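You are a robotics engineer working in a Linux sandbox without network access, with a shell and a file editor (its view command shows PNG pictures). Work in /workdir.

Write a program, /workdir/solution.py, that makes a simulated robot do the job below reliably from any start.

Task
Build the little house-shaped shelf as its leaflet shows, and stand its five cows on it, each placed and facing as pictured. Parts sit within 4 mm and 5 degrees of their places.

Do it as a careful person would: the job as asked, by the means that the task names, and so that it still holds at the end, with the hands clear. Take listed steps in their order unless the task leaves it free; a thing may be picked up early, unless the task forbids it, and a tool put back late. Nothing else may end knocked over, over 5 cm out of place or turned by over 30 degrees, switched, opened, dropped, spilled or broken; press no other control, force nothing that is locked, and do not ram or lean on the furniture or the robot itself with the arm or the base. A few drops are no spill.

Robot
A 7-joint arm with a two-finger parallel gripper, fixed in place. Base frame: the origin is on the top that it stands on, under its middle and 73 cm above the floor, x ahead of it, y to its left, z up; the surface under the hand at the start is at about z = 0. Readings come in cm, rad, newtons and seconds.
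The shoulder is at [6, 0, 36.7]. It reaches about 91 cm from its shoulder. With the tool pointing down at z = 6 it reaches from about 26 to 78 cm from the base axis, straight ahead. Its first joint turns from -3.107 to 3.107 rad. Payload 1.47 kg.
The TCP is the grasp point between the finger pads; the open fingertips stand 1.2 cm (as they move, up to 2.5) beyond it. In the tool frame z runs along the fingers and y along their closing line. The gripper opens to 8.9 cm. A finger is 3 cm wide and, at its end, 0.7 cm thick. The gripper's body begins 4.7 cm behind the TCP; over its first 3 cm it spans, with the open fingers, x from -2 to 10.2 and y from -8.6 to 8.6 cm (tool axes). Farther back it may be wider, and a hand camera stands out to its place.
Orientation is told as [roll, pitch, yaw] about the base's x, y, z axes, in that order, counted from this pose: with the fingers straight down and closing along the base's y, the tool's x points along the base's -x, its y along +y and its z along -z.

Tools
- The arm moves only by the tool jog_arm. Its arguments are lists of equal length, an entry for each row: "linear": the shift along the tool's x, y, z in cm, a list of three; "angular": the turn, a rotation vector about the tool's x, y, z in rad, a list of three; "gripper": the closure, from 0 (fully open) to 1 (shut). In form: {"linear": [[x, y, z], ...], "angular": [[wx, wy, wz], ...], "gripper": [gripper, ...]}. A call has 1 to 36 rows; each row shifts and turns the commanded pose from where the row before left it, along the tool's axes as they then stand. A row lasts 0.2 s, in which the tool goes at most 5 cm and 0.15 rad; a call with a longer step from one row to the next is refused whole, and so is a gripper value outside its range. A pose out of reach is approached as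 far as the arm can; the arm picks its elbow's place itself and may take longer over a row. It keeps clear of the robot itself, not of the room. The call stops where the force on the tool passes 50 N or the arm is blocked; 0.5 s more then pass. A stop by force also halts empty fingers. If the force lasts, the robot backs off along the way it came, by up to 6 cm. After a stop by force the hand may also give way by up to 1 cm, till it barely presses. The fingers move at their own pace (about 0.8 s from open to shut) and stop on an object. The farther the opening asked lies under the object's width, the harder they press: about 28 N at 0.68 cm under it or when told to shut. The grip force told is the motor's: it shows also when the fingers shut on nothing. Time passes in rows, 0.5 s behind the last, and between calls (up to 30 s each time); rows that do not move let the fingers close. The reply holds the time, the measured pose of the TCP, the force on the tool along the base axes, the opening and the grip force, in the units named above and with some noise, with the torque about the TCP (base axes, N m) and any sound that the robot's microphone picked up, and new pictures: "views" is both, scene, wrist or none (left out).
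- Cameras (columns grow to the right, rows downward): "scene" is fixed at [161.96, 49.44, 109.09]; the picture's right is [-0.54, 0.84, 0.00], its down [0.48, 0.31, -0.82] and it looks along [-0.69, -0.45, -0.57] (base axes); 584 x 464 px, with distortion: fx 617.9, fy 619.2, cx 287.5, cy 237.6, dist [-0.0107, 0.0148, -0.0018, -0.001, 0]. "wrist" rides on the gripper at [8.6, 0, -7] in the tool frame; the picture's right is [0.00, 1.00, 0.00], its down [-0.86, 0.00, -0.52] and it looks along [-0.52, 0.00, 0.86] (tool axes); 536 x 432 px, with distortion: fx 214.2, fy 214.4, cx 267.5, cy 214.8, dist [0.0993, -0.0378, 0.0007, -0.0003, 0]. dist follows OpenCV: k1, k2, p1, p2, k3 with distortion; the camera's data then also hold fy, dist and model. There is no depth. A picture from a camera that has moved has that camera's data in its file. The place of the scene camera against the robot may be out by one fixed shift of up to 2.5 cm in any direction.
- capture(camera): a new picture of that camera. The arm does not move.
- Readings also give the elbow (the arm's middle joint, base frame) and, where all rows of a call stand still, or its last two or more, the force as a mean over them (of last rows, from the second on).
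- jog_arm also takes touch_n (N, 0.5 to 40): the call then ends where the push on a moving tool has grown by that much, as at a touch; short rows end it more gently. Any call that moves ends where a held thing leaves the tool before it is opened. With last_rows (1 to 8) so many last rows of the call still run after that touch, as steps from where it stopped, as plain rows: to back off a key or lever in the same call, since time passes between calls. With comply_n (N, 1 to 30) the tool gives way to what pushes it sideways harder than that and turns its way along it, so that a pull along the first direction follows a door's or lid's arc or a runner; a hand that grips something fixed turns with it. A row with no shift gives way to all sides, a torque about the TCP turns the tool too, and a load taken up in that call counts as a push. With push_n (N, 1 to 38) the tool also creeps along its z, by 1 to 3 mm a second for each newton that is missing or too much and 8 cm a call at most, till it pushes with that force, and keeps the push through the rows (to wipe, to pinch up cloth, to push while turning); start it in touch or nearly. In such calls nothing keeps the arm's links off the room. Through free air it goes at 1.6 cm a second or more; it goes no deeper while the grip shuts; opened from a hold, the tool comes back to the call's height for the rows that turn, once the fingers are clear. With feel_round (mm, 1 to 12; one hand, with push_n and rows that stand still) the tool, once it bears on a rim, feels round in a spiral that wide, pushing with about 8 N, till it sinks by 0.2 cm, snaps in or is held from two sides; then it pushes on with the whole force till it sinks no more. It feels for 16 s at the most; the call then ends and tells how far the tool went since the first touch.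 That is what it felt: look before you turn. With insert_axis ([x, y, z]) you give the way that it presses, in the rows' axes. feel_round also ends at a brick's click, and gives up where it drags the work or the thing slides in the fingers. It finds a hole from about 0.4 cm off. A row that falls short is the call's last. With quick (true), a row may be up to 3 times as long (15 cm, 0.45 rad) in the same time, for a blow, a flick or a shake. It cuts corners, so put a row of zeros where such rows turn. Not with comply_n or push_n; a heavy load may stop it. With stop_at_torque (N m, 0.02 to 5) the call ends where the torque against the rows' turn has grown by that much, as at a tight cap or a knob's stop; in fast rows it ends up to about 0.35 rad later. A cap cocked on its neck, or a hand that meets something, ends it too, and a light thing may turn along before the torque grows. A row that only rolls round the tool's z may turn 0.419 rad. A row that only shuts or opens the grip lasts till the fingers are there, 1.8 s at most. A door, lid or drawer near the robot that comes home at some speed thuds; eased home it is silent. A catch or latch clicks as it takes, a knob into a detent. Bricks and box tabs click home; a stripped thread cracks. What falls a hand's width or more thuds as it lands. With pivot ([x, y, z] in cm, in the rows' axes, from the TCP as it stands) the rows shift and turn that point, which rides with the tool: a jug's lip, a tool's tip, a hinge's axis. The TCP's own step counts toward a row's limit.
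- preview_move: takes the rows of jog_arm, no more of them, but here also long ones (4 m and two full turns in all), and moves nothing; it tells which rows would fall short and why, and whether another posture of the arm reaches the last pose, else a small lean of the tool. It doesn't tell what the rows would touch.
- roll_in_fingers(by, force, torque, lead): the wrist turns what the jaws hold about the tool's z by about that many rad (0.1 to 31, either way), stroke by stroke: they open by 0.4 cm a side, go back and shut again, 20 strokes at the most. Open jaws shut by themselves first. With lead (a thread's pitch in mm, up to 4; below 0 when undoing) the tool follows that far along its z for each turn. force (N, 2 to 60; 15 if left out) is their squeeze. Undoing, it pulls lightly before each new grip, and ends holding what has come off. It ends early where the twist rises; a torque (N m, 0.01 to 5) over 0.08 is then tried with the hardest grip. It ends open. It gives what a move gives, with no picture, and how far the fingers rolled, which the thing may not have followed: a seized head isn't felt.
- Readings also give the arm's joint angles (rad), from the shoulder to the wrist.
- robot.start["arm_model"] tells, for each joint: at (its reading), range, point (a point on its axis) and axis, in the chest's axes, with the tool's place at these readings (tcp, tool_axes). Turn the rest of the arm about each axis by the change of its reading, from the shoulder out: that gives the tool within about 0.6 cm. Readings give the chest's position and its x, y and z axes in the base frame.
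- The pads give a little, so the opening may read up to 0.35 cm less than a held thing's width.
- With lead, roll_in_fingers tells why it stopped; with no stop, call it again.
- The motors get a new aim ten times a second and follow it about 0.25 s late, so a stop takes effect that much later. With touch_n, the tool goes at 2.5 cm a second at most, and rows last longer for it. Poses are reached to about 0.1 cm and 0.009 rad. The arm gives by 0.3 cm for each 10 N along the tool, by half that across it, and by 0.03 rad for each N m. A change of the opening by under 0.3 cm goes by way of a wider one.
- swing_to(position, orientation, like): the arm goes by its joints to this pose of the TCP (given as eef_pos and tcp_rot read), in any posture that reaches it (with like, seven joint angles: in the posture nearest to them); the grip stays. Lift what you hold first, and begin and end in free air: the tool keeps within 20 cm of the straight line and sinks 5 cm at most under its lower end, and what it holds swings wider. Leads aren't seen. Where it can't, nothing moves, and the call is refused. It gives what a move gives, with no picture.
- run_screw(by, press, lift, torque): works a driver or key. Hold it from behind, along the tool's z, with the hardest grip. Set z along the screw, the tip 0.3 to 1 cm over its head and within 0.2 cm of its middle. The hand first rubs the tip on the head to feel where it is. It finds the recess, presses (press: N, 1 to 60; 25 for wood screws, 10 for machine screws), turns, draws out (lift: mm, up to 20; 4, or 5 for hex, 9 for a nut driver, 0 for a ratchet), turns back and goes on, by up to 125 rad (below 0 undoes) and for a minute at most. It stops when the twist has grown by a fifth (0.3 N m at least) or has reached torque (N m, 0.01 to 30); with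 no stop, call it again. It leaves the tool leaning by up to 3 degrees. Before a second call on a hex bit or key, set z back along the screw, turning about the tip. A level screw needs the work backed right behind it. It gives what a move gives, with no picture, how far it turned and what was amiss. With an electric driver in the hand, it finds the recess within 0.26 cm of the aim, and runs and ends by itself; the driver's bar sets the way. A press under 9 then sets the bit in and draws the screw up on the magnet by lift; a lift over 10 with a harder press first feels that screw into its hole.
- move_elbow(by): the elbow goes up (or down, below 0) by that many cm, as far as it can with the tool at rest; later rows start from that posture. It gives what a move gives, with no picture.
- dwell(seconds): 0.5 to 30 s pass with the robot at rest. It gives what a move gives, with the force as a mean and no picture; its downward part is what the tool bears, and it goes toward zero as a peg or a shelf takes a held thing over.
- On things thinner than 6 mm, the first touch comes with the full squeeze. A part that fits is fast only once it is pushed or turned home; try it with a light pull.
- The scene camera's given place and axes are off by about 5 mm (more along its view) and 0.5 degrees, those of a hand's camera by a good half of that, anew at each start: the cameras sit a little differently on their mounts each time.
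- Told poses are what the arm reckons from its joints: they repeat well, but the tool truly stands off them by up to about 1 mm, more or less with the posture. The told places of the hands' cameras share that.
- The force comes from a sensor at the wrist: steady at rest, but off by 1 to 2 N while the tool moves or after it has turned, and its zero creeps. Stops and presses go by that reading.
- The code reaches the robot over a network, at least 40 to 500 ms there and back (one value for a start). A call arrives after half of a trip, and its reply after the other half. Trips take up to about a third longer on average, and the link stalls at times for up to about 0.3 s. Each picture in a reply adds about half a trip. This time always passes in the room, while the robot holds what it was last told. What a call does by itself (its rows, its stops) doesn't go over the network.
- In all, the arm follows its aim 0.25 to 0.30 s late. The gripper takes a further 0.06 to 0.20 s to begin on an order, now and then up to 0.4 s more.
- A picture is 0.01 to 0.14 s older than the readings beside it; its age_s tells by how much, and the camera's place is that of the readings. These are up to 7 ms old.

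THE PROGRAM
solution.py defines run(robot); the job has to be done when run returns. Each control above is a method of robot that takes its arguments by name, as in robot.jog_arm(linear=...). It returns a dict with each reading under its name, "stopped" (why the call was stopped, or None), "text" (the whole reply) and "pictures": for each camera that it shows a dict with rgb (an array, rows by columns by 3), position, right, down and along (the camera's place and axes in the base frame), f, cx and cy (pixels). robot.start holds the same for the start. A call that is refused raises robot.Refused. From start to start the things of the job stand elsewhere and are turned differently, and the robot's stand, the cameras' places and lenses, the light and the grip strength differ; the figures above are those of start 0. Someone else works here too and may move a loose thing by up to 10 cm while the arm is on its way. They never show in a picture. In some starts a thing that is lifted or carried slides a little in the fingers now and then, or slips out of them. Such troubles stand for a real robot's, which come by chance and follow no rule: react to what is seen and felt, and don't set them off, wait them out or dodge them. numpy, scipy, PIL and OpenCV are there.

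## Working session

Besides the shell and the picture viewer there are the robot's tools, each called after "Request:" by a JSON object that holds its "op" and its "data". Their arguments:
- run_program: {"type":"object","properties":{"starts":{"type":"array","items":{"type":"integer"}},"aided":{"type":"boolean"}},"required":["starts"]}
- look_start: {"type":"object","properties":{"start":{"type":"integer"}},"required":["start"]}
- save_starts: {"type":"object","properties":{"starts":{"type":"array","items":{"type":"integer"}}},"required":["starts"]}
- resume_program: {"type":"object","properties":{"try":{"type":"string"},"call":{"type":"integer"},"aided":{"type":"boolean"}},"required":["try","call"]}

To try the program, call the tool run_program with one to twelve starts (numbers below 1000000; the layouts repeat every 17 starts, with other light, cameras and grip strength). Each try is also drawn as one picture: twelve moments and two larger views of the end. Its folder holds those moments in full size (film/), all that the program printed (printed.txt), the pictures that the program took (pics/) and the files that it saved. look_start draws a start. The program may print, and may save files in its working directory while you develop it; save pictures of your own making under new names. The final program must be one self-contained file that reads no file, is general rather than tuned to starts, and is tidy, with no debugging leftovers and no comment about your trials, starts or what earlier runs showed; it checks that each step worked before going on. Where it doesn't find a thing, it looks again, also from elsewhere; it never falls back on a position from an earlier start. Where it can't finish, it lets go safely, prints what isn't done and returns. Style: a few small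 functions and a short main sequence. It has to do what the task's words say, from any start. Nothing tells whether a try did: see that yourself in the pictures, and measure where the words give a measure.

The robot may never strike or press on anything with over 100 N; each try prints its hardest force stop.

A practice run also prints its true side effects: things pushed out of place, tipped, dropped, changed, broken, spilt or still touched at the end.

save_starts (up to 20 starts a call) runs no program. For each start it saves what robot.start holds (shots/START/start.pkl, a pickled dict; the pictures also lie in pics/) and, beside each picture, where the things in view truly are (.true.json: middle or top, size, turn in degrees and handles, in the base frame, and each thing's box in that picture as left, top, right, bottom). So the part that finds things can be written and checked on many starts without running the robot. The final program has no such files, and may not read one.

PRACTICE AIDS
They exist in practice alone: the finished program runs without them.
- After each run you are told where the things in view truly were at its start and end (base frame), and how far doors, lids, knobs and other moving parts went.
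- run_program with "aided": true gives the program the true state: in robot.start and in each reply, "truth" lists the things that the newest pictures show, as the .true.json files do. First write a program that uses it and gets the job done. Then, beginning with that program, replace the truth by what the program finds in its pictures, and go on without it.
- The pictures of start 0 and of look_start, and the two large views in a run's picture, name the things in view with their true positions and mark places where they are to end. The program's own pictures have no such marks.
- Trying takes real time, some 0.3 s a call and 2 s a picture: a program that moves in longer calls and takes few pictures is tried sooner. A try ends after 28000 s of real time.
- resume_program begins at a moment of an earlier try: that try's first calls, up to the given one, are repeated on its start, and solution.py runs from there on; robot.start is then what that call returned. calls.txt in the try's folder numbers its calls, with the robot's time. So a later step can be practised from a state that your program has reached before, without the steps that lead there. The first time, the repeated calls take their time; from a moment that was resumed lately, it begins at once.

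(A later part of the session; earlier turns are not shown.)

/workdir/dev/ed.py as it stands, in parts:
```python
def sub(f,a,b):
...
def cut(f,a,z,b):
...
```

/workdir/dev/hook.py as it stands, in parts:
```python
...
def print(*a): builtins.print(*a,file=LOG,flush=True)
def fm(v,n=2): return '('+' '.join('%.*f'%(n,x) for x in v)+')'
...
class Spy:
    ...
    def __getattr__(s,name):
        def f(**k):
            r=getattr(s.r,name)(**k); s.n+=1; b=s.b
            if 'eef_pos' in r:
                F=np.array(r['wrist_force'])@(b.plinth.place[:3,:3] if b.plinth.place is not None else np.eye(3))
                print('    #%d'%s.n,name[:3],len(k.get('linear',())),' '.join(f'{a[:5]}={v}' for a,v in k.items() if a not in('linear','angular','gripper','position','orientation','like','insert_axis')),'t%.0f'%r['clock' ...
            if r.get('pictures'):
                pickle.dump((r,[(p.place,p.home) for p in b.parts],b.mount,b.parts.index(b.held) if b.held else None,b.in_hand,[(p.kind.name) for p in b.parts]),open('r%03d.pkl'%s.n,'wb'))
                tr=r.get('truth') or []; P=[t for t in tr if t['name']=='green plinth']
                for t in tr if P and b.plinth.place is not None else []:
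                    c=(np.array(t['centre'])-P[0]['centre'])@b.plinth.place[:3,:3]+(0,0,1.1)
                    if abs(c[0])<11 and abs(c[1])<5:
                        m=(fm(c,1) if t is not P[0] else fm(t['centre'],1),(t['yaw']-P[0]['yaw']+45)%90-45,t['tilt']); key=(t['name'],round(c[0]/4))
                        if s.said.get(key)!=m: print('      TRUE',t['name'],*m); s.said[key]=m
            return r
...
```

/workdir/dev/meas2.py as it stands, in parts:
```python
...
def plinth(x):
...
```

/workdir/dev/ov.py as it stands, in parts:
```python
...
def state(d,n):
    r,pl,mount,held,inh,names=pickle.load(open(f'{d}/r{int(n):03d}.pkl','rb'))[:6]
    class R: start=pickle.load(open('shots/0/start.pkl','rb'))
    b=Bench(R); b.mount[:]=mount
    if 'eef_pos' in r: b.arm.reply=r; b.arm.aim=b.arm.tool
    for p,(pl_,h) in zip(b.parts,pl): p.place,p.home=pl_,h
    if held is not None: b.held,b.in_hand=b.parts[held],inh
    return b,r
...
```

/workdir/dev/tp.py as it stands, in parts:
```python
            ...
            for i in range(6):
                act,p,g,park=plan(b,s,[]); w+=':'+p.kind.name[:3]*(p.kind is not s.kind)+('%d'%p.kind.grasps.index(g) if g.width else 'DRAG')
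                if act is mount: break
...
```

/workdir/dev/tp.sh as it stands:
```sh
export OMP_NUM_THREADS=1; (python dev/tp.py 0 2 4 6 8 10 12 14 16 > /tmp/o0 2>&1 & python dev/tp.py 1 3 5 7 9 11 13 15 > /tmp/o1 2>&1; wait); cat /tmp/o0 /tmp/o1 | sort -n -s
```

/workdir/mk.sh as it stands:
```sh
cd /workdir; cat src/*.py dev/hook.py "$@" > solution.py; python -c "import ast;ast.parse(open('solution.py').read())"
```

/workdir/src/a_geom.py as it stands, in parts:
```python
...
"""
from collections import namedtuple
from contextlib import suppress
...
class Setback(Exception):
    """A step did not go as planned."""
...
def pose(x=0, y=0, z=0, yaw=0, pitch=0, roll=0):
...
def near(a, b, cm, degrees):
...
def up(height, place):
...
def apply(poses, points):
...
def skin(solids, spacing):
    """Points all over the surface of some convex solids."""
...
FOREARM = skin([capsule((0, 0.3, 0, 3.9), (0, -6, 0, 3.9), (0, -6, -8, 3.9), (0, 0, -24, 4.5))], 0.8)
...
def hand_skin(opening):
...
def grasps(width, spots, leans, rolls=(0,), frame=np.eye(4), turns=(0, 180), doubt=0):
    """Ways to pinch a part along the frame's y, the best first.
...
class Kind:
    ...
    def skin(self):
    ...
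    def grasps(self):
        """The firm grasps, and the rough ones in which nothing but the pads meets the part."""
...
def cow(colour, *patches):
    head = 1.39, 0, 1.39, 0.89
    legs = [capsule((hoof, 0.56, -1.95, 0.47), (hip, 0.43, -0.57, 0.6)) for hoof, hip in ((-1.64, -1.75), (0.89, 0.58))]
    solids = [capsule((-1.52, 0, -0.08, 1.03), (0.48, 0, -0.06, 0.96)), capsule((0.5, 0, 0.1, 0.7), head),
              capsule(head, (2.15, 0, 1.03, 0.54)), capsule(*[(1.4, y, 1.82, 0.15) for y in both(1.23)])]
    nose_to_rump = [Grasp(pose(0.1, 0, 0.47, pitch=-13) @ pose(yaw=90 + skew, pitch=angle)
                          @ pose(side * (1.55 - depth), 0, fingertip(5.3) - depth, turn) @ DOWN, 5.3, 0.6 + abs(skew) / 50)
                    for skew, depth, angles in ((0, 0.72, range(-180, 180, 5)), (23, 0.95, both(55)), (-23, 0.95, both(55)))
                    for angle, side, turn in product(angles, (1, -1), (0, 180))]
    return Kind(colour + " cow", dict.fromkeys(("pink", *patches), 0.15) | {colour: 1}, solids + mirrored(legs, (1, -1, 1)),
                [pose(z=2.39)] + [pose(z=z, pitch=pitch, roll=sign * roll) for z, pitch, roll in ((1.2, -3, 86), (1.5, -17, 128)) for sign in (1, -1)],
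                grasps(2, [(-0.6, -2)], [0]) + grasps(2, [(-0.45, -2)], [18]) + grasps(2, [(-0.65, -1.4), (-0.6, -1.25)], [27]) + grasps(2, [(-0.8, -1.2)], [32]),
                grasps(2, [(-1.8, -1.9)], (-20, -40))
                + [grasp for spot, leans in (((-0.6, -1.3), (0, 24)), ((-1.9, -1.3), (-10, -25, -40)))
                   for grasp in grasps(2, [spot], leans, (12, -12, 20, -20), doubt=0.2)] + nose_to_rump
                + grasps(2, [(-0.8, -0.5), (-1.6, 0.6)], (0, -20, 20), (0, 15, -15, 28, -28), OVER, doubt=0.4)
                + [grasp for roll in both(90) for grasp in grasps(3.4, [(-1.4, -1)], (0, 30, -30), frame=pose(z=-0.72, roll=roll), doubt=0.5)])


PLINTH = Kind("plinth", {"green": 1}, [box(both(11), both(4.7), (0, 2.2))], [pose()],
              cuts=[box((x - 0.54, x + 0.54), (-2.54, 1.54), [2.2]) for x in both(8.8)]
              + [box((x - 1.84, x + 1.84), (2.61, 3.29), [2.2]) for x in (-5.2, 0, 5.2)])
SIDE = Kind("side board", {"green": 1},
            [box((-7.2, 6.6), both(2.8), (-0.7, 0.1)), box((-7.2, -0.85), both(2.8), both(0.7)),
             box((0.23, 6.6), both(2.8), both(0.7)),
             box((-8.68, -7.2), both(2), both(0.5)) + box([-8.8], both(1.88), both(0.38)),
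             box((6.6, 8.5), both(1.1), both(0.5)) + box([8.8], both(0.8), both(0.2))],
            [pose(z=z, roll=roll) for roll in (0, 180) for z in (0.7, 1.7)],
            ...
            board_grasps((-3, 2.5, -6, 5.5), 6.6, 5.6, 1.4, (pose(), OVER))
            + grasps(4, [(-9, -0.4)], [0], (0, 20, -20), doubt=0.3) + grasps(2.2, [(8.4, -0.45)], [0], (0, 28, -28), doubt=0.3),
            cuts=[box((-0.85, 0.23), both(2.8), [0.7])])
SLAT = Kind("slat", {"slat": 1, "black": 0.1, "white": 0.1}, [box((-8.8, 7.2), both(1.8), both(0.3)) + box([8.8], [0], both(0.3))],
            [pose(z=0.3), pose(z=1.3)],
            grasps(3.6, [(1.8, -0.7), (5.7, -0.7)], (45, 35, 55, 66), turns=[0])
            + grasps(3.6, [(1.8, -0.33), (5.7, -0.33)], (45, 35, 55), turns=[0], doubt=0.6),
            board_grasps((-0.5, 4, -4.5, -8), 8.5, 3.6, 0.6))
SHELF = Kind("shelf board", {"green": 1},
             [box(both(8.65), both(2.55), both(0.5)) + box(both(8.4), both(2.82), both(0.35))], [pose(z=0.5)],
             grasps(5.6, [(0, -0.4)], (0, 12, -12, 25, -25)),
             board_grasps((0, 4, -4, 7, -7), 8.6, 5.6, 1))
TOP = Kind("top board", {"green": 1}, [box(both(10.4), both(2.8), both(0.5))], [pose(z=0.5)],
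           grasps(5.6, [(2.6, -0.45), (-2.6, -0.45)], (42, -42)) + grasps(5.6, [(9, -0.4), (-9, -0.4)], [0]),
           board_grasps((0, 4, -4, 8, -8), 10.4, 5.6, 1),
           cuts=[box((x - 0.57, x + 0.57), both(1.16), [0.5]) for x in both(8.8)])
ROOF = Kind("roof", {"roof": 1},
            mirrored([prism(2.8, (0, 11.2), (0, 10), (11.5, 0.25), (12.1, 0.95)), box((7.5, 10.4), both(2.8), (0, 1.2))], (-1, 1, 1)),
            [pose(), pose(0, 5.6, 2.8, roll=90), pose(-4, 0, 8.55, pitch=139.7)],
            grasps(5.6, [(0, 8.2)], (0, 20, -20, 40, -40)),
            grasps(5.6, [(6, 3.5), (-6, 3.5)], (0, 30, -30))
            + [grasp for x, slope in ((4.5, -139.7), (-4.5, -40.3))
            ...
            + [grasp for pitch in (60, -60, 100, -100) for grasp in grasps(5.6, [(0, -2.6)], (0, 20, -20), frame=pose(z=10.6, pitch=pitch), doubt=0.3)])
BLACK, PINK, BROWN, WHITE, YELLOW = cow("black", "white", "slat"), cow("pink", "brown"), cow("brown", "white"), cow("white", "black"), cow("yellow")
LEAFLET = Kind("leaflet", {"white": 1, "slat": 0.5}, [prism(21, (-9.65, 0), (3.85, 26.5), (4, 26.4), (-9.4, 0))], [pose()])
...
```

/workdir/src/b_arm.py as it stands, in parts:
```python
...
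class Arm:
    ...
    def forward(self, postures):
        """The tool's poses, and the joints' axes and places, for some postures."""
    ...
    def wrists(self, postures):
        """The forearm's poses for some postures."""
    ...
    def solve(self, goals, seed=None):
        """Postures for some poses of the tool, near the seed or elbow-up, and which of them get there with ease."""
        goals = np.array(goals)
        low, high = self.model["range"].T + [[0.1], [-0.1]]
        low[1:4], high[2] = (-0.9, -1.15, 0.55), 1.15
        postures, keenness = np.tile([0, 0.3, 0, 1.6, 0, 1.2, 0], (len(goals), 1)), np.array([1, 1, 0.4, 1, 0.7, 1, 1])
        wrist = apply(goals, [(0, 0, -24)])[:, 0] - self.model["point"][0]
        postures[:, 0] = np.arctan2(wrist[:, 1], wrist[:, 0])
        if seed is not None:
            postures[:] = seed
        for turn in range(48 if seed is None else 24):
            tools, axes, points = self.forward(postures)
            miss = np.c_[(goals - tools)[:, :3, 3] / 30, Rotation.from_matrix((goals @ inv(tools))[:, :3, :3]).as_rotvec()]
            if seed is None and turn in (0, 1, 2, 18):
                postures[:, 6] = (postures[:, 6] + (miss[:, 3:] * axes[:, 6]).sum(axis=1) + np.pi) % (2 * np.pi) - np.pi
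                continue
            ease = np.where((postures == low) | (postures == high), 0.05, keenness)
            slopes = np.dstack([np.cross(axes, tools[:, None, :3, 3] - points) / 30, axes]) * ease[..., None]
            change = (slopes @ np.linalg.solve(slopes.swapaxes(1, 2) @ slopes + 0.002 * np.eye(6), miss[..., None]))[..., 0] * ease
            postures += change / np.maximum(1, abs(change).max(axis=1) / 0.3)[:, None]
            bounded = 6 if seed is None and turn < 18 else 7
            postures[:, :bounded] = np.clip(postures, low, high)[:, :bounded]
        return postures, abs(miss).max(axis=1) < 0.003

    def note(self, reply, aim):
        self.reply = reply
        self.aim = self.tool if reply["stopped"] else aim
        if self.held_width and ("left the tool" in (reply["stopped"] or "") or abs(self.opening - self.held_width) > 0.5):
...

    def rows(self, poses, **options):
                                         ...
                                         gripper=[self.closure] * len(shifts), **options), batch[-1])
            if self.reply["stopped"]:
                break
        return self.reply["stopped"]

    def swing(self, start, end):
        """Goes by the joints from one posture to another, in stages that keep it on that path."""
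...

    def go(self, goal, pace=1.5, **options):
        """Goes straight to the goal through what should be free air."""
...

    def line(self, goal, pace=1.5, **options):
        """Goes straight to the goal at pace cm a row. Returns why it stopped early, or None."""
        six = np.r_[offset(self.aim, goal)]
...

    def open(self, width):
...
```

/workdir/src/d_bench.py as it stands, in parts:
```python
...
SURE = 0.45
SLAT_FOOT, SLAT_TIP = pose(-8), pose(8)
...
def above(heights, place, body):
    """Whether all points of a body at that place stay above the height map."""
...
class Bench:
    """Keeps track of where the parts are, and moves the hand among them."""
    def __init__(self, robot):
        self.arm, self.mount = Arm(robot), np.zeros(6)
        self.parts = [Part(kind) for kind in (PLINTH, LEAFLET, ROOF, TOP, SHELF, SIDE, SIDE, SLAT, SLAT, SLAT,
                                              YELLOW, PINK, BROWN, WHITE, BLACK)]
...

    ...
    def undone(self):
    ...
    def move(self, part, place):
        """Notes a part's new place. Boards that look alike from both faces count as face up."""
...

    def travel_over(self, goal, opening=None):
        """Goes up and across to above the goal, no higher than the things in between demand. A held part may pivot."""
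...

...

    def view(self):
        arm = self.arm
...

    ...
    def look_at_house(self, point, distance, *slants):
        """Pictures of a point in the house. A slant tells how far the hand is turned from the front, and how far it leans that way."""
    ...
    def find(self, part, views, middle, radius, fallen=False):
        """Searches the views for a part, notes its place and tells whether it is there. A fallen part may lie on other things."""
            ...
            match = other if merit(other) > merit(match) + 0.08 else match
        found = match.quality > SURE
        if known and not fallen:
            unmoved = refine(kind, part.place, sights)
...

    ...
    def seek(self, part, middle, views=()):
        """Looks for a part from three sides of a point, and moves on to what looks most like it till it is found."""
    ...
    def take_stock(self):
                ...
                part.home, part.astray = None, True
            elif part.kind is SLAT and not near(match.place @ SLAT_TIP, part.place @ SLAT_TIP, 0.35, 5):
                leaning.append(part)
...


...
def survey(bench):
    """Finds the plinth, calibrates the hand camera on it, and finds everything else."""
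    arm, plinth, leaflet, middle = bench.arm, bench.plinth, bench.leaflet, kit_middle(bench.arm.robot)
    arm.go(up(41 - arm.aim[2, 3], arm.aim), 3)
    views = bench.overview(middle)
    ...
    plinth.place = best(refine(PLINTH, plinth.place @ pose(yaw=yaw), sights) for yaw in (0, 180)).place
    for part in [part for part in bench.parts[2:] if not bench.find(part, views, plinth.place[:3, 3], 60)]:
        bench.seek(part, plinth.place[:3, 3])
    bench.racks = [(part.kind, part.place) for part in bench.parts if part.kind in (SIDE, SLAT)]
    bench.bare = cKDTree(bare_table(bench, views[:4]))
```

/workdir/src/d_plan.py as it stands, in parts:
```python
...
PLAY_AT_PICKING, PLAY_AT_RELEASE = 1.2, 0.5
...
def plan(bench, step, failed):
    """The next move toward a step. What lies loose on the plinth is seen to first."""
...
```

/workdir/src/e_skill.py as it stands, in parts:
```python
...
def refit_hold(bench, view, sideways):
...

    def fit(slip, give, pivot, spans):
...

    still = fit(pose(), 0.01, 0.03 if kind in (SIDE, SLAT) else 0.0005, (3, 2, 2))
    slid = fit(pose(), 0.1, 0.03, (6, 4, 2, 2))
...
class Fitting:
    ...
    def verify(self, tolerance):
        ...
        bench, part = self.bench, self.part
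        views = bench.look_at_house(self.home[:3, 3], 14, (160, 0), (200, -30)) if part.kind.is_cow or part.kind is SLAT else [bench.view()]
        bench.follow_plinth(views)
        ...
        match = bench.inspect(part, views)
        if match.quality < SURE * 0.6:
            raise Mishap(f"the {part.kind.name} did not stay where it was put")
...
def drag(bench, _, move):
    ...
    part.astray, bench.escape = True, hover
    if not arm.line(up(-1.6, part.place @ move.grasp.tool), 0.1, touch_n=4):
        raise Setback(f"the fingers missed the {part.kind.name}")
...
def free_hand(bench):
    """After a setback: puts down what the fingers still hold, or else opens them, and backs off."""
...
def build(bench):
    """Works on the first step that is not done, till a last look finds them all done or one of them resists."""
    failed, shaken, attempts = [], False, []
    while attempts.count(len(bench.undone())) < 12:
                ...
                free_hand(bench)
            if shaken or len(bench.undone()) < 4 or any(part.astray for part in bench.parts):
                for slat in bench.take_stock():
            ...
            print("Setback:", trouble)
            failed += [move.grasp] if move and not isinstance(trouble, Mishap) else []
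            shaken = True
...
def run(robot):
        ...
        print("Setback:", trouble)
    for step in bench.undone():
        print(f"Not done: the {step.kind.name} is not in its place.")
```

```bash
cd /workdir/dev; cat ed.py; cat > p.py <<'E'
from ed import *
sub('a_geom','((-0.6, -1.3), (0, 24)), ','((-0.6, -1.3), (0, 24)), ((-1.2, -1.1), [36]), ')
sub('a_geom','''            + grasps(4, [(-9, -0.4)], [0], (0, 20, -20), doubt=0.3) + grasps(2.2, [(8.4, -0.45)], [0], (0, 28, -28), doubt=0.3),''','''            + grasps(4, [(-9, -0.4)], [0], doubt=0.3) + grasps(2.2, [(8.4, -0.45)], [0], doubt=0.3),''')
sub('a_geom','''BLACK, PINK, BROWN, WHITE, YELLOW = cow("black", "white", "slat"), cow("pink", "brown"), cow("brown", "white"), cow("white", "black"), cow("yellow")''',
'''BLACK, WHITE = cow("black", "white", "slat"), cow("white", "black", "slat")
PINK, BROWN, YELLOW = cow("pink", "brown"), cow("brown", "white"), cow("yellow")''')
sub('a_geom','import namedtuple','import Counter, namedtuple')
sub('b_arm','low[1:4], high[2] = (-0.9, -1.15, 0.55), 1.15','low[1:4], high[2:4] = (-0.9, -1.15, 0.55), (1.15, 2.9)')
sub('b_arm','self.aim = self.tool if reply["stopped"] else aim','self.aim = self.tool if reply["stopped"] or "out of reach" in reply["text"] else aim')
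sub('b_arm','''            if self.reply["stopped"]:
                break''','''            if self.reply["stopped"] or not near(self.aim, batch[-1], 1, 3):
                break''')
cut('b_arm','    def go(self','        """Goes straight to the goal at pace','''    def go(self, goal, pace=0.7, **options):
        """Goes straight to the goal through what should be free air. In longer rows the tool may stray from the line."""
        if not near(self.aim, goal, 0.01, 0.05) and self.line(goal, pace, **options) or not near(self.aim, goal, 1.2, 4):
            raise Setback(self.reply["stopped"] or "the arm falls short")

    def line(self, goal, pace, **options):
''')
sub('d_bench','(PLINTH, LEAFLET, ROOF, TOP, SHELF, SIDE, SIDE, SLAT','(PLINTH, LEAFLET, ROOF, SIDE, SIDE, TOP, SHELF, SLAT')
cut('d_bench','    def travel_over','    def view(self)','''    def free_way(self, goal, hand):
        """Two postures, over the tool and over the goal, that are no higher than the things in between demand.

        If possible there is room for a held part to pivot in the fingers.
        """
        arm, lifts = self.arm, np.array([pose(z=z) for z in range(40)])
        rise, fall = arm.solve(lifts @ arm.aim, arm.joints)[0], arm.solve(lifts @ goal, arm.solve([goal])[0][0])[0]
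        for margin, pivots in ((2.2, (0, 20, -20)), (0.6, [0])):
            heights = np.maximum(self.heights(margin), 20 if self.plinth.astray else 1.5)
            body = np.vstack([hand] + [apply(pose(pitch=pivot) @ self.in_hand, self.held.kind.skin[::9]) for pivot in pivots if self.held])
            for level in range(0, 56, 2):
                i, j = np.int32(np.clip([level - arm.aim[2, 3], level - goal[2, 3]], 0, 39))
                postures = np.linspace(rise[i], fall[j], 60)
                if all(above(heights, tool, body) and above(heights, wrist, FOREARM)
                       for tool, wrist in zip(arm.forward(postures)[0], arm.wrists(postures))):
                    return postures[[0, -1]]
        raise Setback("there is no free way for the hand")

    def travel_over(self, goal, opening=None):
        """Goes up and across to above the goal."""
        arm, self.escape = self.arm, pose()
        postures = self.free_way(goal, np.vstack([hand_skin(arm.opening), hand_skin(opening or arm.opening)])[::3])
        start = arm.forward(postures)[0][0]
        if not near(arm.aim, start, 0.5, 2) and arm.line(start, 0.7):
            raise Setback(arm.reply["stopped"])
        if opening:
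            arm.open(opening)
        arm.swing(*postures)

    def travel(self, goal, opening=None):
        self.travel_over(goal, opening)
        self.arm.go(goal)

''')
sub('d_bench','        found = match.quality > SURE\n','        found = match.quality > SURE and (kind is not TOP or match.cuts >= 0)\n')
sub('d_bench','''elif part.kind is SLAT and not near(match.place @ SLAT_TIP, part.place @ SLAT_TIP, 0.35, 5):''','''elif part.kind is SLAT and match.in_view > 0.3 and not near(match.place @ SLAT_TIP, part.place @ SLAT_TIP, 0.45, 5):''')
sub('d_bench','arm.go(up(41 - arm.aim[2, 3], arm.aim), 3)','arm.line(up(41 - arm.aim[2, 3], arm.aim), 3)')
sub('d_bench','''    for part in [part for part in bench.parts[2:] if not bench.find(part, views, plinth.place[:3, 3], 60)]:
        bench.seek(part, plinth.place[:3, 3])
''','''    for part in bench.parts[2:]:
        if not bench.find(part, views, plinth.place[:3, 3], 60):
            bench.seek(part, plinth.place[:3, 3])
''')
import re
s=open('../src/d_plan.py').read(); s=re.sub(r'0\.5 \* failed\.count\(([a-z.]+)\)',r'0.5 * int(failed[\1])',s); s=re.sub(r'failed\.count\(([a-z.]+)\)',r'failed[\1]',s); open('../src/d_plan.py','w').write(s)
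sub('e_skill','still = fit(pose(), 0.01, ','still = fit(pose(), 0.1 if kind is SIDE else 0.01, ')
sub('e_skill',' if part.kind.is_cow or part.kind is SLAT else [bench.view()]','')
sub('e_skill','if match.quality < SURE * 0.6:','if match.quality < SURE * 0.6 and match.in_view > 0.15:')
sub('e_skill','up(-1.6, part.place','up(-2.2, part.place')
sub('e_skill','failed, shaken, attempts = [], False, []','failed, shaken, attempts = Counter(), False, []')
sub('e_skill','len(bench.undone()) < 4 or','len(bench.undone()) < 6 or')
cut('e_skill','            failed += [move.grasp]','    for step in bench.undone():\n        print','''            failed[move and move.grasp] += 0.4 if isinstance(trouble, Mishap) else 1
            shaken = True


def leave_safely(bench):
    """Ends with an empty hand, clear of the parts. What cannot be put aside is lowered till it rests."""
    arm = bench.arm
    with suppress(Setback, arm.robot.Refused):
        free_hand(bench)
    if bench.held:
        arm.held_width = None
        arm.line(up(-arm.aim[2, 3], arm.aim), 0.3, touch_n=5)
        arm.open(arm.opening + PLAY_AT_PICKING)
        arm.line(up(8, arm.aim), 0.5)


def run(robot):
    bench = Bench(robot)
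    try:
        survey(bench)
        build(bench)
    except (Setback, robot.Refused) as trouble:
        print("Setback:", trouble)
    leave_safely(bench)
''')
s=open('ov.py').read()
s=s.replace("    for p,(pl_,h) in zip(b.parts,pl)","    K={p.kind.name:p.kind for p in b.parts}\n    for p,nm in zip(b.parts,names): p.kind=K[nm]\n    for p,(pl_,h) in zip(b.parts,pl)"); open('ov.py','w').write(s)
s=open('tp.py').read().replace('plan(b,s,[])','plan(b,s,Counter())'); open('tp.py','w').write(s)
s=open('hook.py').read().replace("            r=getattr(s.r,name)(**k); s.n+=1; b=s.b","            try: r=getattr(s.r,name)(**k)\n            except s.Refused as e: print('  REFUSED#%d'%s.n,name,e,k.get('like') and fm(k['like'],1)); raise\n            s.n+=1; b=s.b"); open('hook.py','w').write(s)
E
python p.py; cd ..; sh mk.sh
sh dev/tp.sh
```

```text
def sub(f,a,b):
    f='/workdir/'+(f if '/' in f else 'src/'+f); s=open(f).read(); assert s.count(a)==1,(s.count(a),a); open(f,'w').write(s.replace(a,b))
def cut(f,a,z,b):
    f='/workdir/'+(f if '/' in f else 'src/'+f); s=open(f).read(); assert s.count(a)==1,(s.count(a),a); i=s.index(a); j=s.index(z,i+1) if z else len(s); open(f,'w').write(s[:i]+b+s[j:])
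0 13 sid:3 sid:6 bla:4 pin:4 she:1 sla:0 sla:14P:0 sla:19P:0 bro:0P:4 whi:4 top:DRAGP:5 yel:13P:0 roo:0
1 9 sid:2 sid:0 bla:4 pin:4 she:1 sla:0 sla:0 sla:0 bro:19P:4 whi:2P:4 top:8 yel:0 roo:0
2 8 sid:2 sid:0 bla:0P:4 pin:4 she:1 sla:1 sla:15P:0 sla:1 bro:1P:4 whi:4 top:2 yel:0 roo:0
3 9 sid:16P:0 sid:26P:0 bla:4 pin:137P:4 she:1 sla:0 sla:0 sla:0 bro:10P:4 whi:12P:4 top:8 yel:0 roo:0
4 11 sid:37P:3 sid:497P:16P:0 bla:4 pin:4 she:1 sla:0 sla:0 sla:0 bro:4 whi:2P:4 top:8 yel:0 roo:0
5 9 sid:21P:3 sid:16P:0 bla:4 pin:4 she:1 sla:0 sla:0 sla:1 bro:4 whi:13P:4 top:2 yel:0 roo:0
6 8 sid:2 sid:0 bla:200P:4 pin:0P:4 she:1 sla:0 sla:0 sla:0 bro:roo0P:4 whi:4 top:8 yel:0 roo:0
7 11 sid:2 sid:0 bla:4 pin:4 she:1 sla:1 sla:15P:1 sla:14P:1 bro:roo0P:27P:4 whi:0P:4 top:0 yel:2 roo:0
8 10 sid:3 sid:16P:0 bla:4 pin:4 she:1 sla:0 sla:15P:0 sla:14P:0 bro:1P:4 whi:4 top:5 yel:1 roo:0
9 11 sid:0 sid:0 bla:0P:4 pin:0P:4 she:1 sla:1 sla:24P:1 sla:23P:1 bro:0P:4 whi:4 top:0 yel:0 roo:3
10 5 sid:0 sid:16P:0 bla:4 pin:4 she:1 sla:0 sla:0 sla:1 bro:4 whi:4 top:0 yel:0 roo:0
11 7 sid:1 sid:0 bla:4 pin:4 she:1 sla:1 sla:24P:1 sla:14P:1 bro:0P:4 whi:4 top:0 yel:0 roo:2
12 15 sid:16P:0 sid:497P:16P:0 bla:4 pin:0P:4 she:1 sla:2 sla:0 sla:0 bro:4 whi:0P:4 top:68P:2 yel:4 roo:0
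13 5 sid:0 sid:0 bla:4 pin:4 she:1 sla:0 sla:0 sla:1 bro:4 whi:4 top:2 yel:0 roo:1
14 7 sid:0 sid:3P:6 bla:0P:4 pin:4 she:1 sla:0 sla:1 sla:14P:1 bro:4 whi:0P:4 top:8 yel:0 roo:0
15 18 sid:0 sid:99P:2P:0 bla:4 pin:DRAGP:4 she:1 sla:roo0P:3 sla:0 sla:2 bro:4 whi:0P:4 top:18P:0 yel:0 roo:0
16 8 sid:16P:0 sid:16P:0 bla:4 pin:4 she:1 sla:0 sla:1 sla:15P:0 bro:4 whi:13P:4 top:8 yel:0 roo:0Traceback (most recent call last):
  File "/workdir/dev/p.py", line 2, in <module>
    sub('a_geom','((-0.6, -1.3), (0, 24)), ','((-0.6, -1.3), (0, 24)), ((-1.2, -1.1), [36]), ')
    ~~~^^^^^^^^^^^^^^^^^^^^^^^^^^^^^^^^^^^^^^^^^^^^^^^^^^^^^^^^^^^^^^^^^^^^^^^^^^^^^^^^^^^^^^^^
  File "/workdir/dev/ed.py", line 2, in sub
    f='/workdir/'+(f if '/' in f else 'src/'+f); s=open(f).read(); assert s.count(a)==1,(s.count(a),a); open(f,'w').write(s.replace(a,b))
                                                   ~~~~^^^
FileNotFoundError: [Errno 2] No such file or directory: '/workdir/src/a_geom'
```

```bash
cd /workdir/dev; sed -i "s#else 'src/'+f)#else 'src/'+f.removesuffix('.py')+'.py')#" ed.py; python p.py; cd ..; sh mk.sh; sh dev/tp.sh
```

```text
0 14 sid:3 sid:6 bla:4 pin:4 she:1 sla:0 sla:15P:0 sla:24P:0 bro:0P:4 whi:4 top:DRAGP:5 yel:13P:0 roo:0
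1 9 sid:2 sid:0 bla:4 pin:4 she:1 sla:0 sla:0 sla:0 bro:19P:4 whi:2P:4 top:8 yel:0 roo:0
2 7 sid:2 sid:0 bla:0P:4 pin:4 she:1 sla:1 sla:15P:0 sla:1 bro:1P:4 whi:4 top:2 yel:0 roo:0
3 9 sid:16P:0 sid:26P:0 bla:4 pin:145P:4 she:1 sla:0 sla:0 sla:0 bro:10P:4 whi:12P:4 top:8 yel:0 roo:0
4 10 sid:37P:3 sid:DRAGP:16P:0 bla:4 pin:4 she:1 sla:0 sla:0 sla:0 bro:4 whi:2P:4 top:8 yel:0 roo:0
5 8 sid:21P:3 sid:16P:0 bla:4 pin:4 she:1 sla:0 sla:0 sla:1 bro:4 whi:13P:4 top:2 yel:0 roo:0
6 7 sid:2 sid:0 bla:208P:4 pin:0P:4 she:1 sla:0 sla:0 sla:0 bro:roo0P:4 whi:4 top:8 yel:0 roo:0
7 12 sid:2 sid:0 bla:4 pin:4 she:1 sla:1 sla:15P:1 sla:14P:1 bro:roo0P:35P:4 whi:0P:4 top:0 yel:13P:0 roo:0
8 10 sid:3 sid:16P:0 bla:4 pin:4 she:1 sla:0 sla:15P:0 sla:14P:0 bro:1P:4 whi:4 top:5 yel:1 roo:0
9 11 sid:0 sid:0 bla:0P:4 pin:0P:4 she:1 sla:1 sla:24P:1 sla:23P:1 bro:0P:4 whi:4 top:0 yel:0 roo:3
10 6 sid:0 sid:16P:0 bla:0P:4 pin:4 she:1 sla:0 sla:0 sla:1 bro:4 whi:4 top:0 yel:0 roo:0
11 7 sid:1 sid:0 bla:4 pin:4 she:1 sla:1 sla:24P:1 sla:14P:1 bro:0P:4 whi:4 top:0 yel:0 roo:2
12 13 sid:16P:0 sid:DRAGP:16P:0 bla:4 pin:0P:4 she:1 sla:2 sla:0 sla:0 bro:4 whi:0P:4 top:68P:2 yel:4 roo:0
13 5 sid:0 sid:0 bla:4 pin:4 she:1 sla:0 sla:0 sla:1 bro:4 whi:4 top:2 yel:0 roo:1
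14 8 sid:0 sid:3P:6 bla:0P:4 pin:4 she:1 sla:0 sla:1 sla:15P:1 bro:4 whi:0P:4 top:8 yel:0 roo:0
15 18 sid:0 sid:99P:2P:0 bla:4 pin:DRAGP:4 she:1 sla:roo0P:3 sla:0 sla:2 bro:4 whi:0P:4 top:18P:0 yel:0 roo:0
16 8 sid:16P:0 sid:16P:0 bla:4 pin:4 she:1 sla:0 sla:1 sla:15P:0 bro:4 whi:13P:4 top:8 yel:0 roo:0
```

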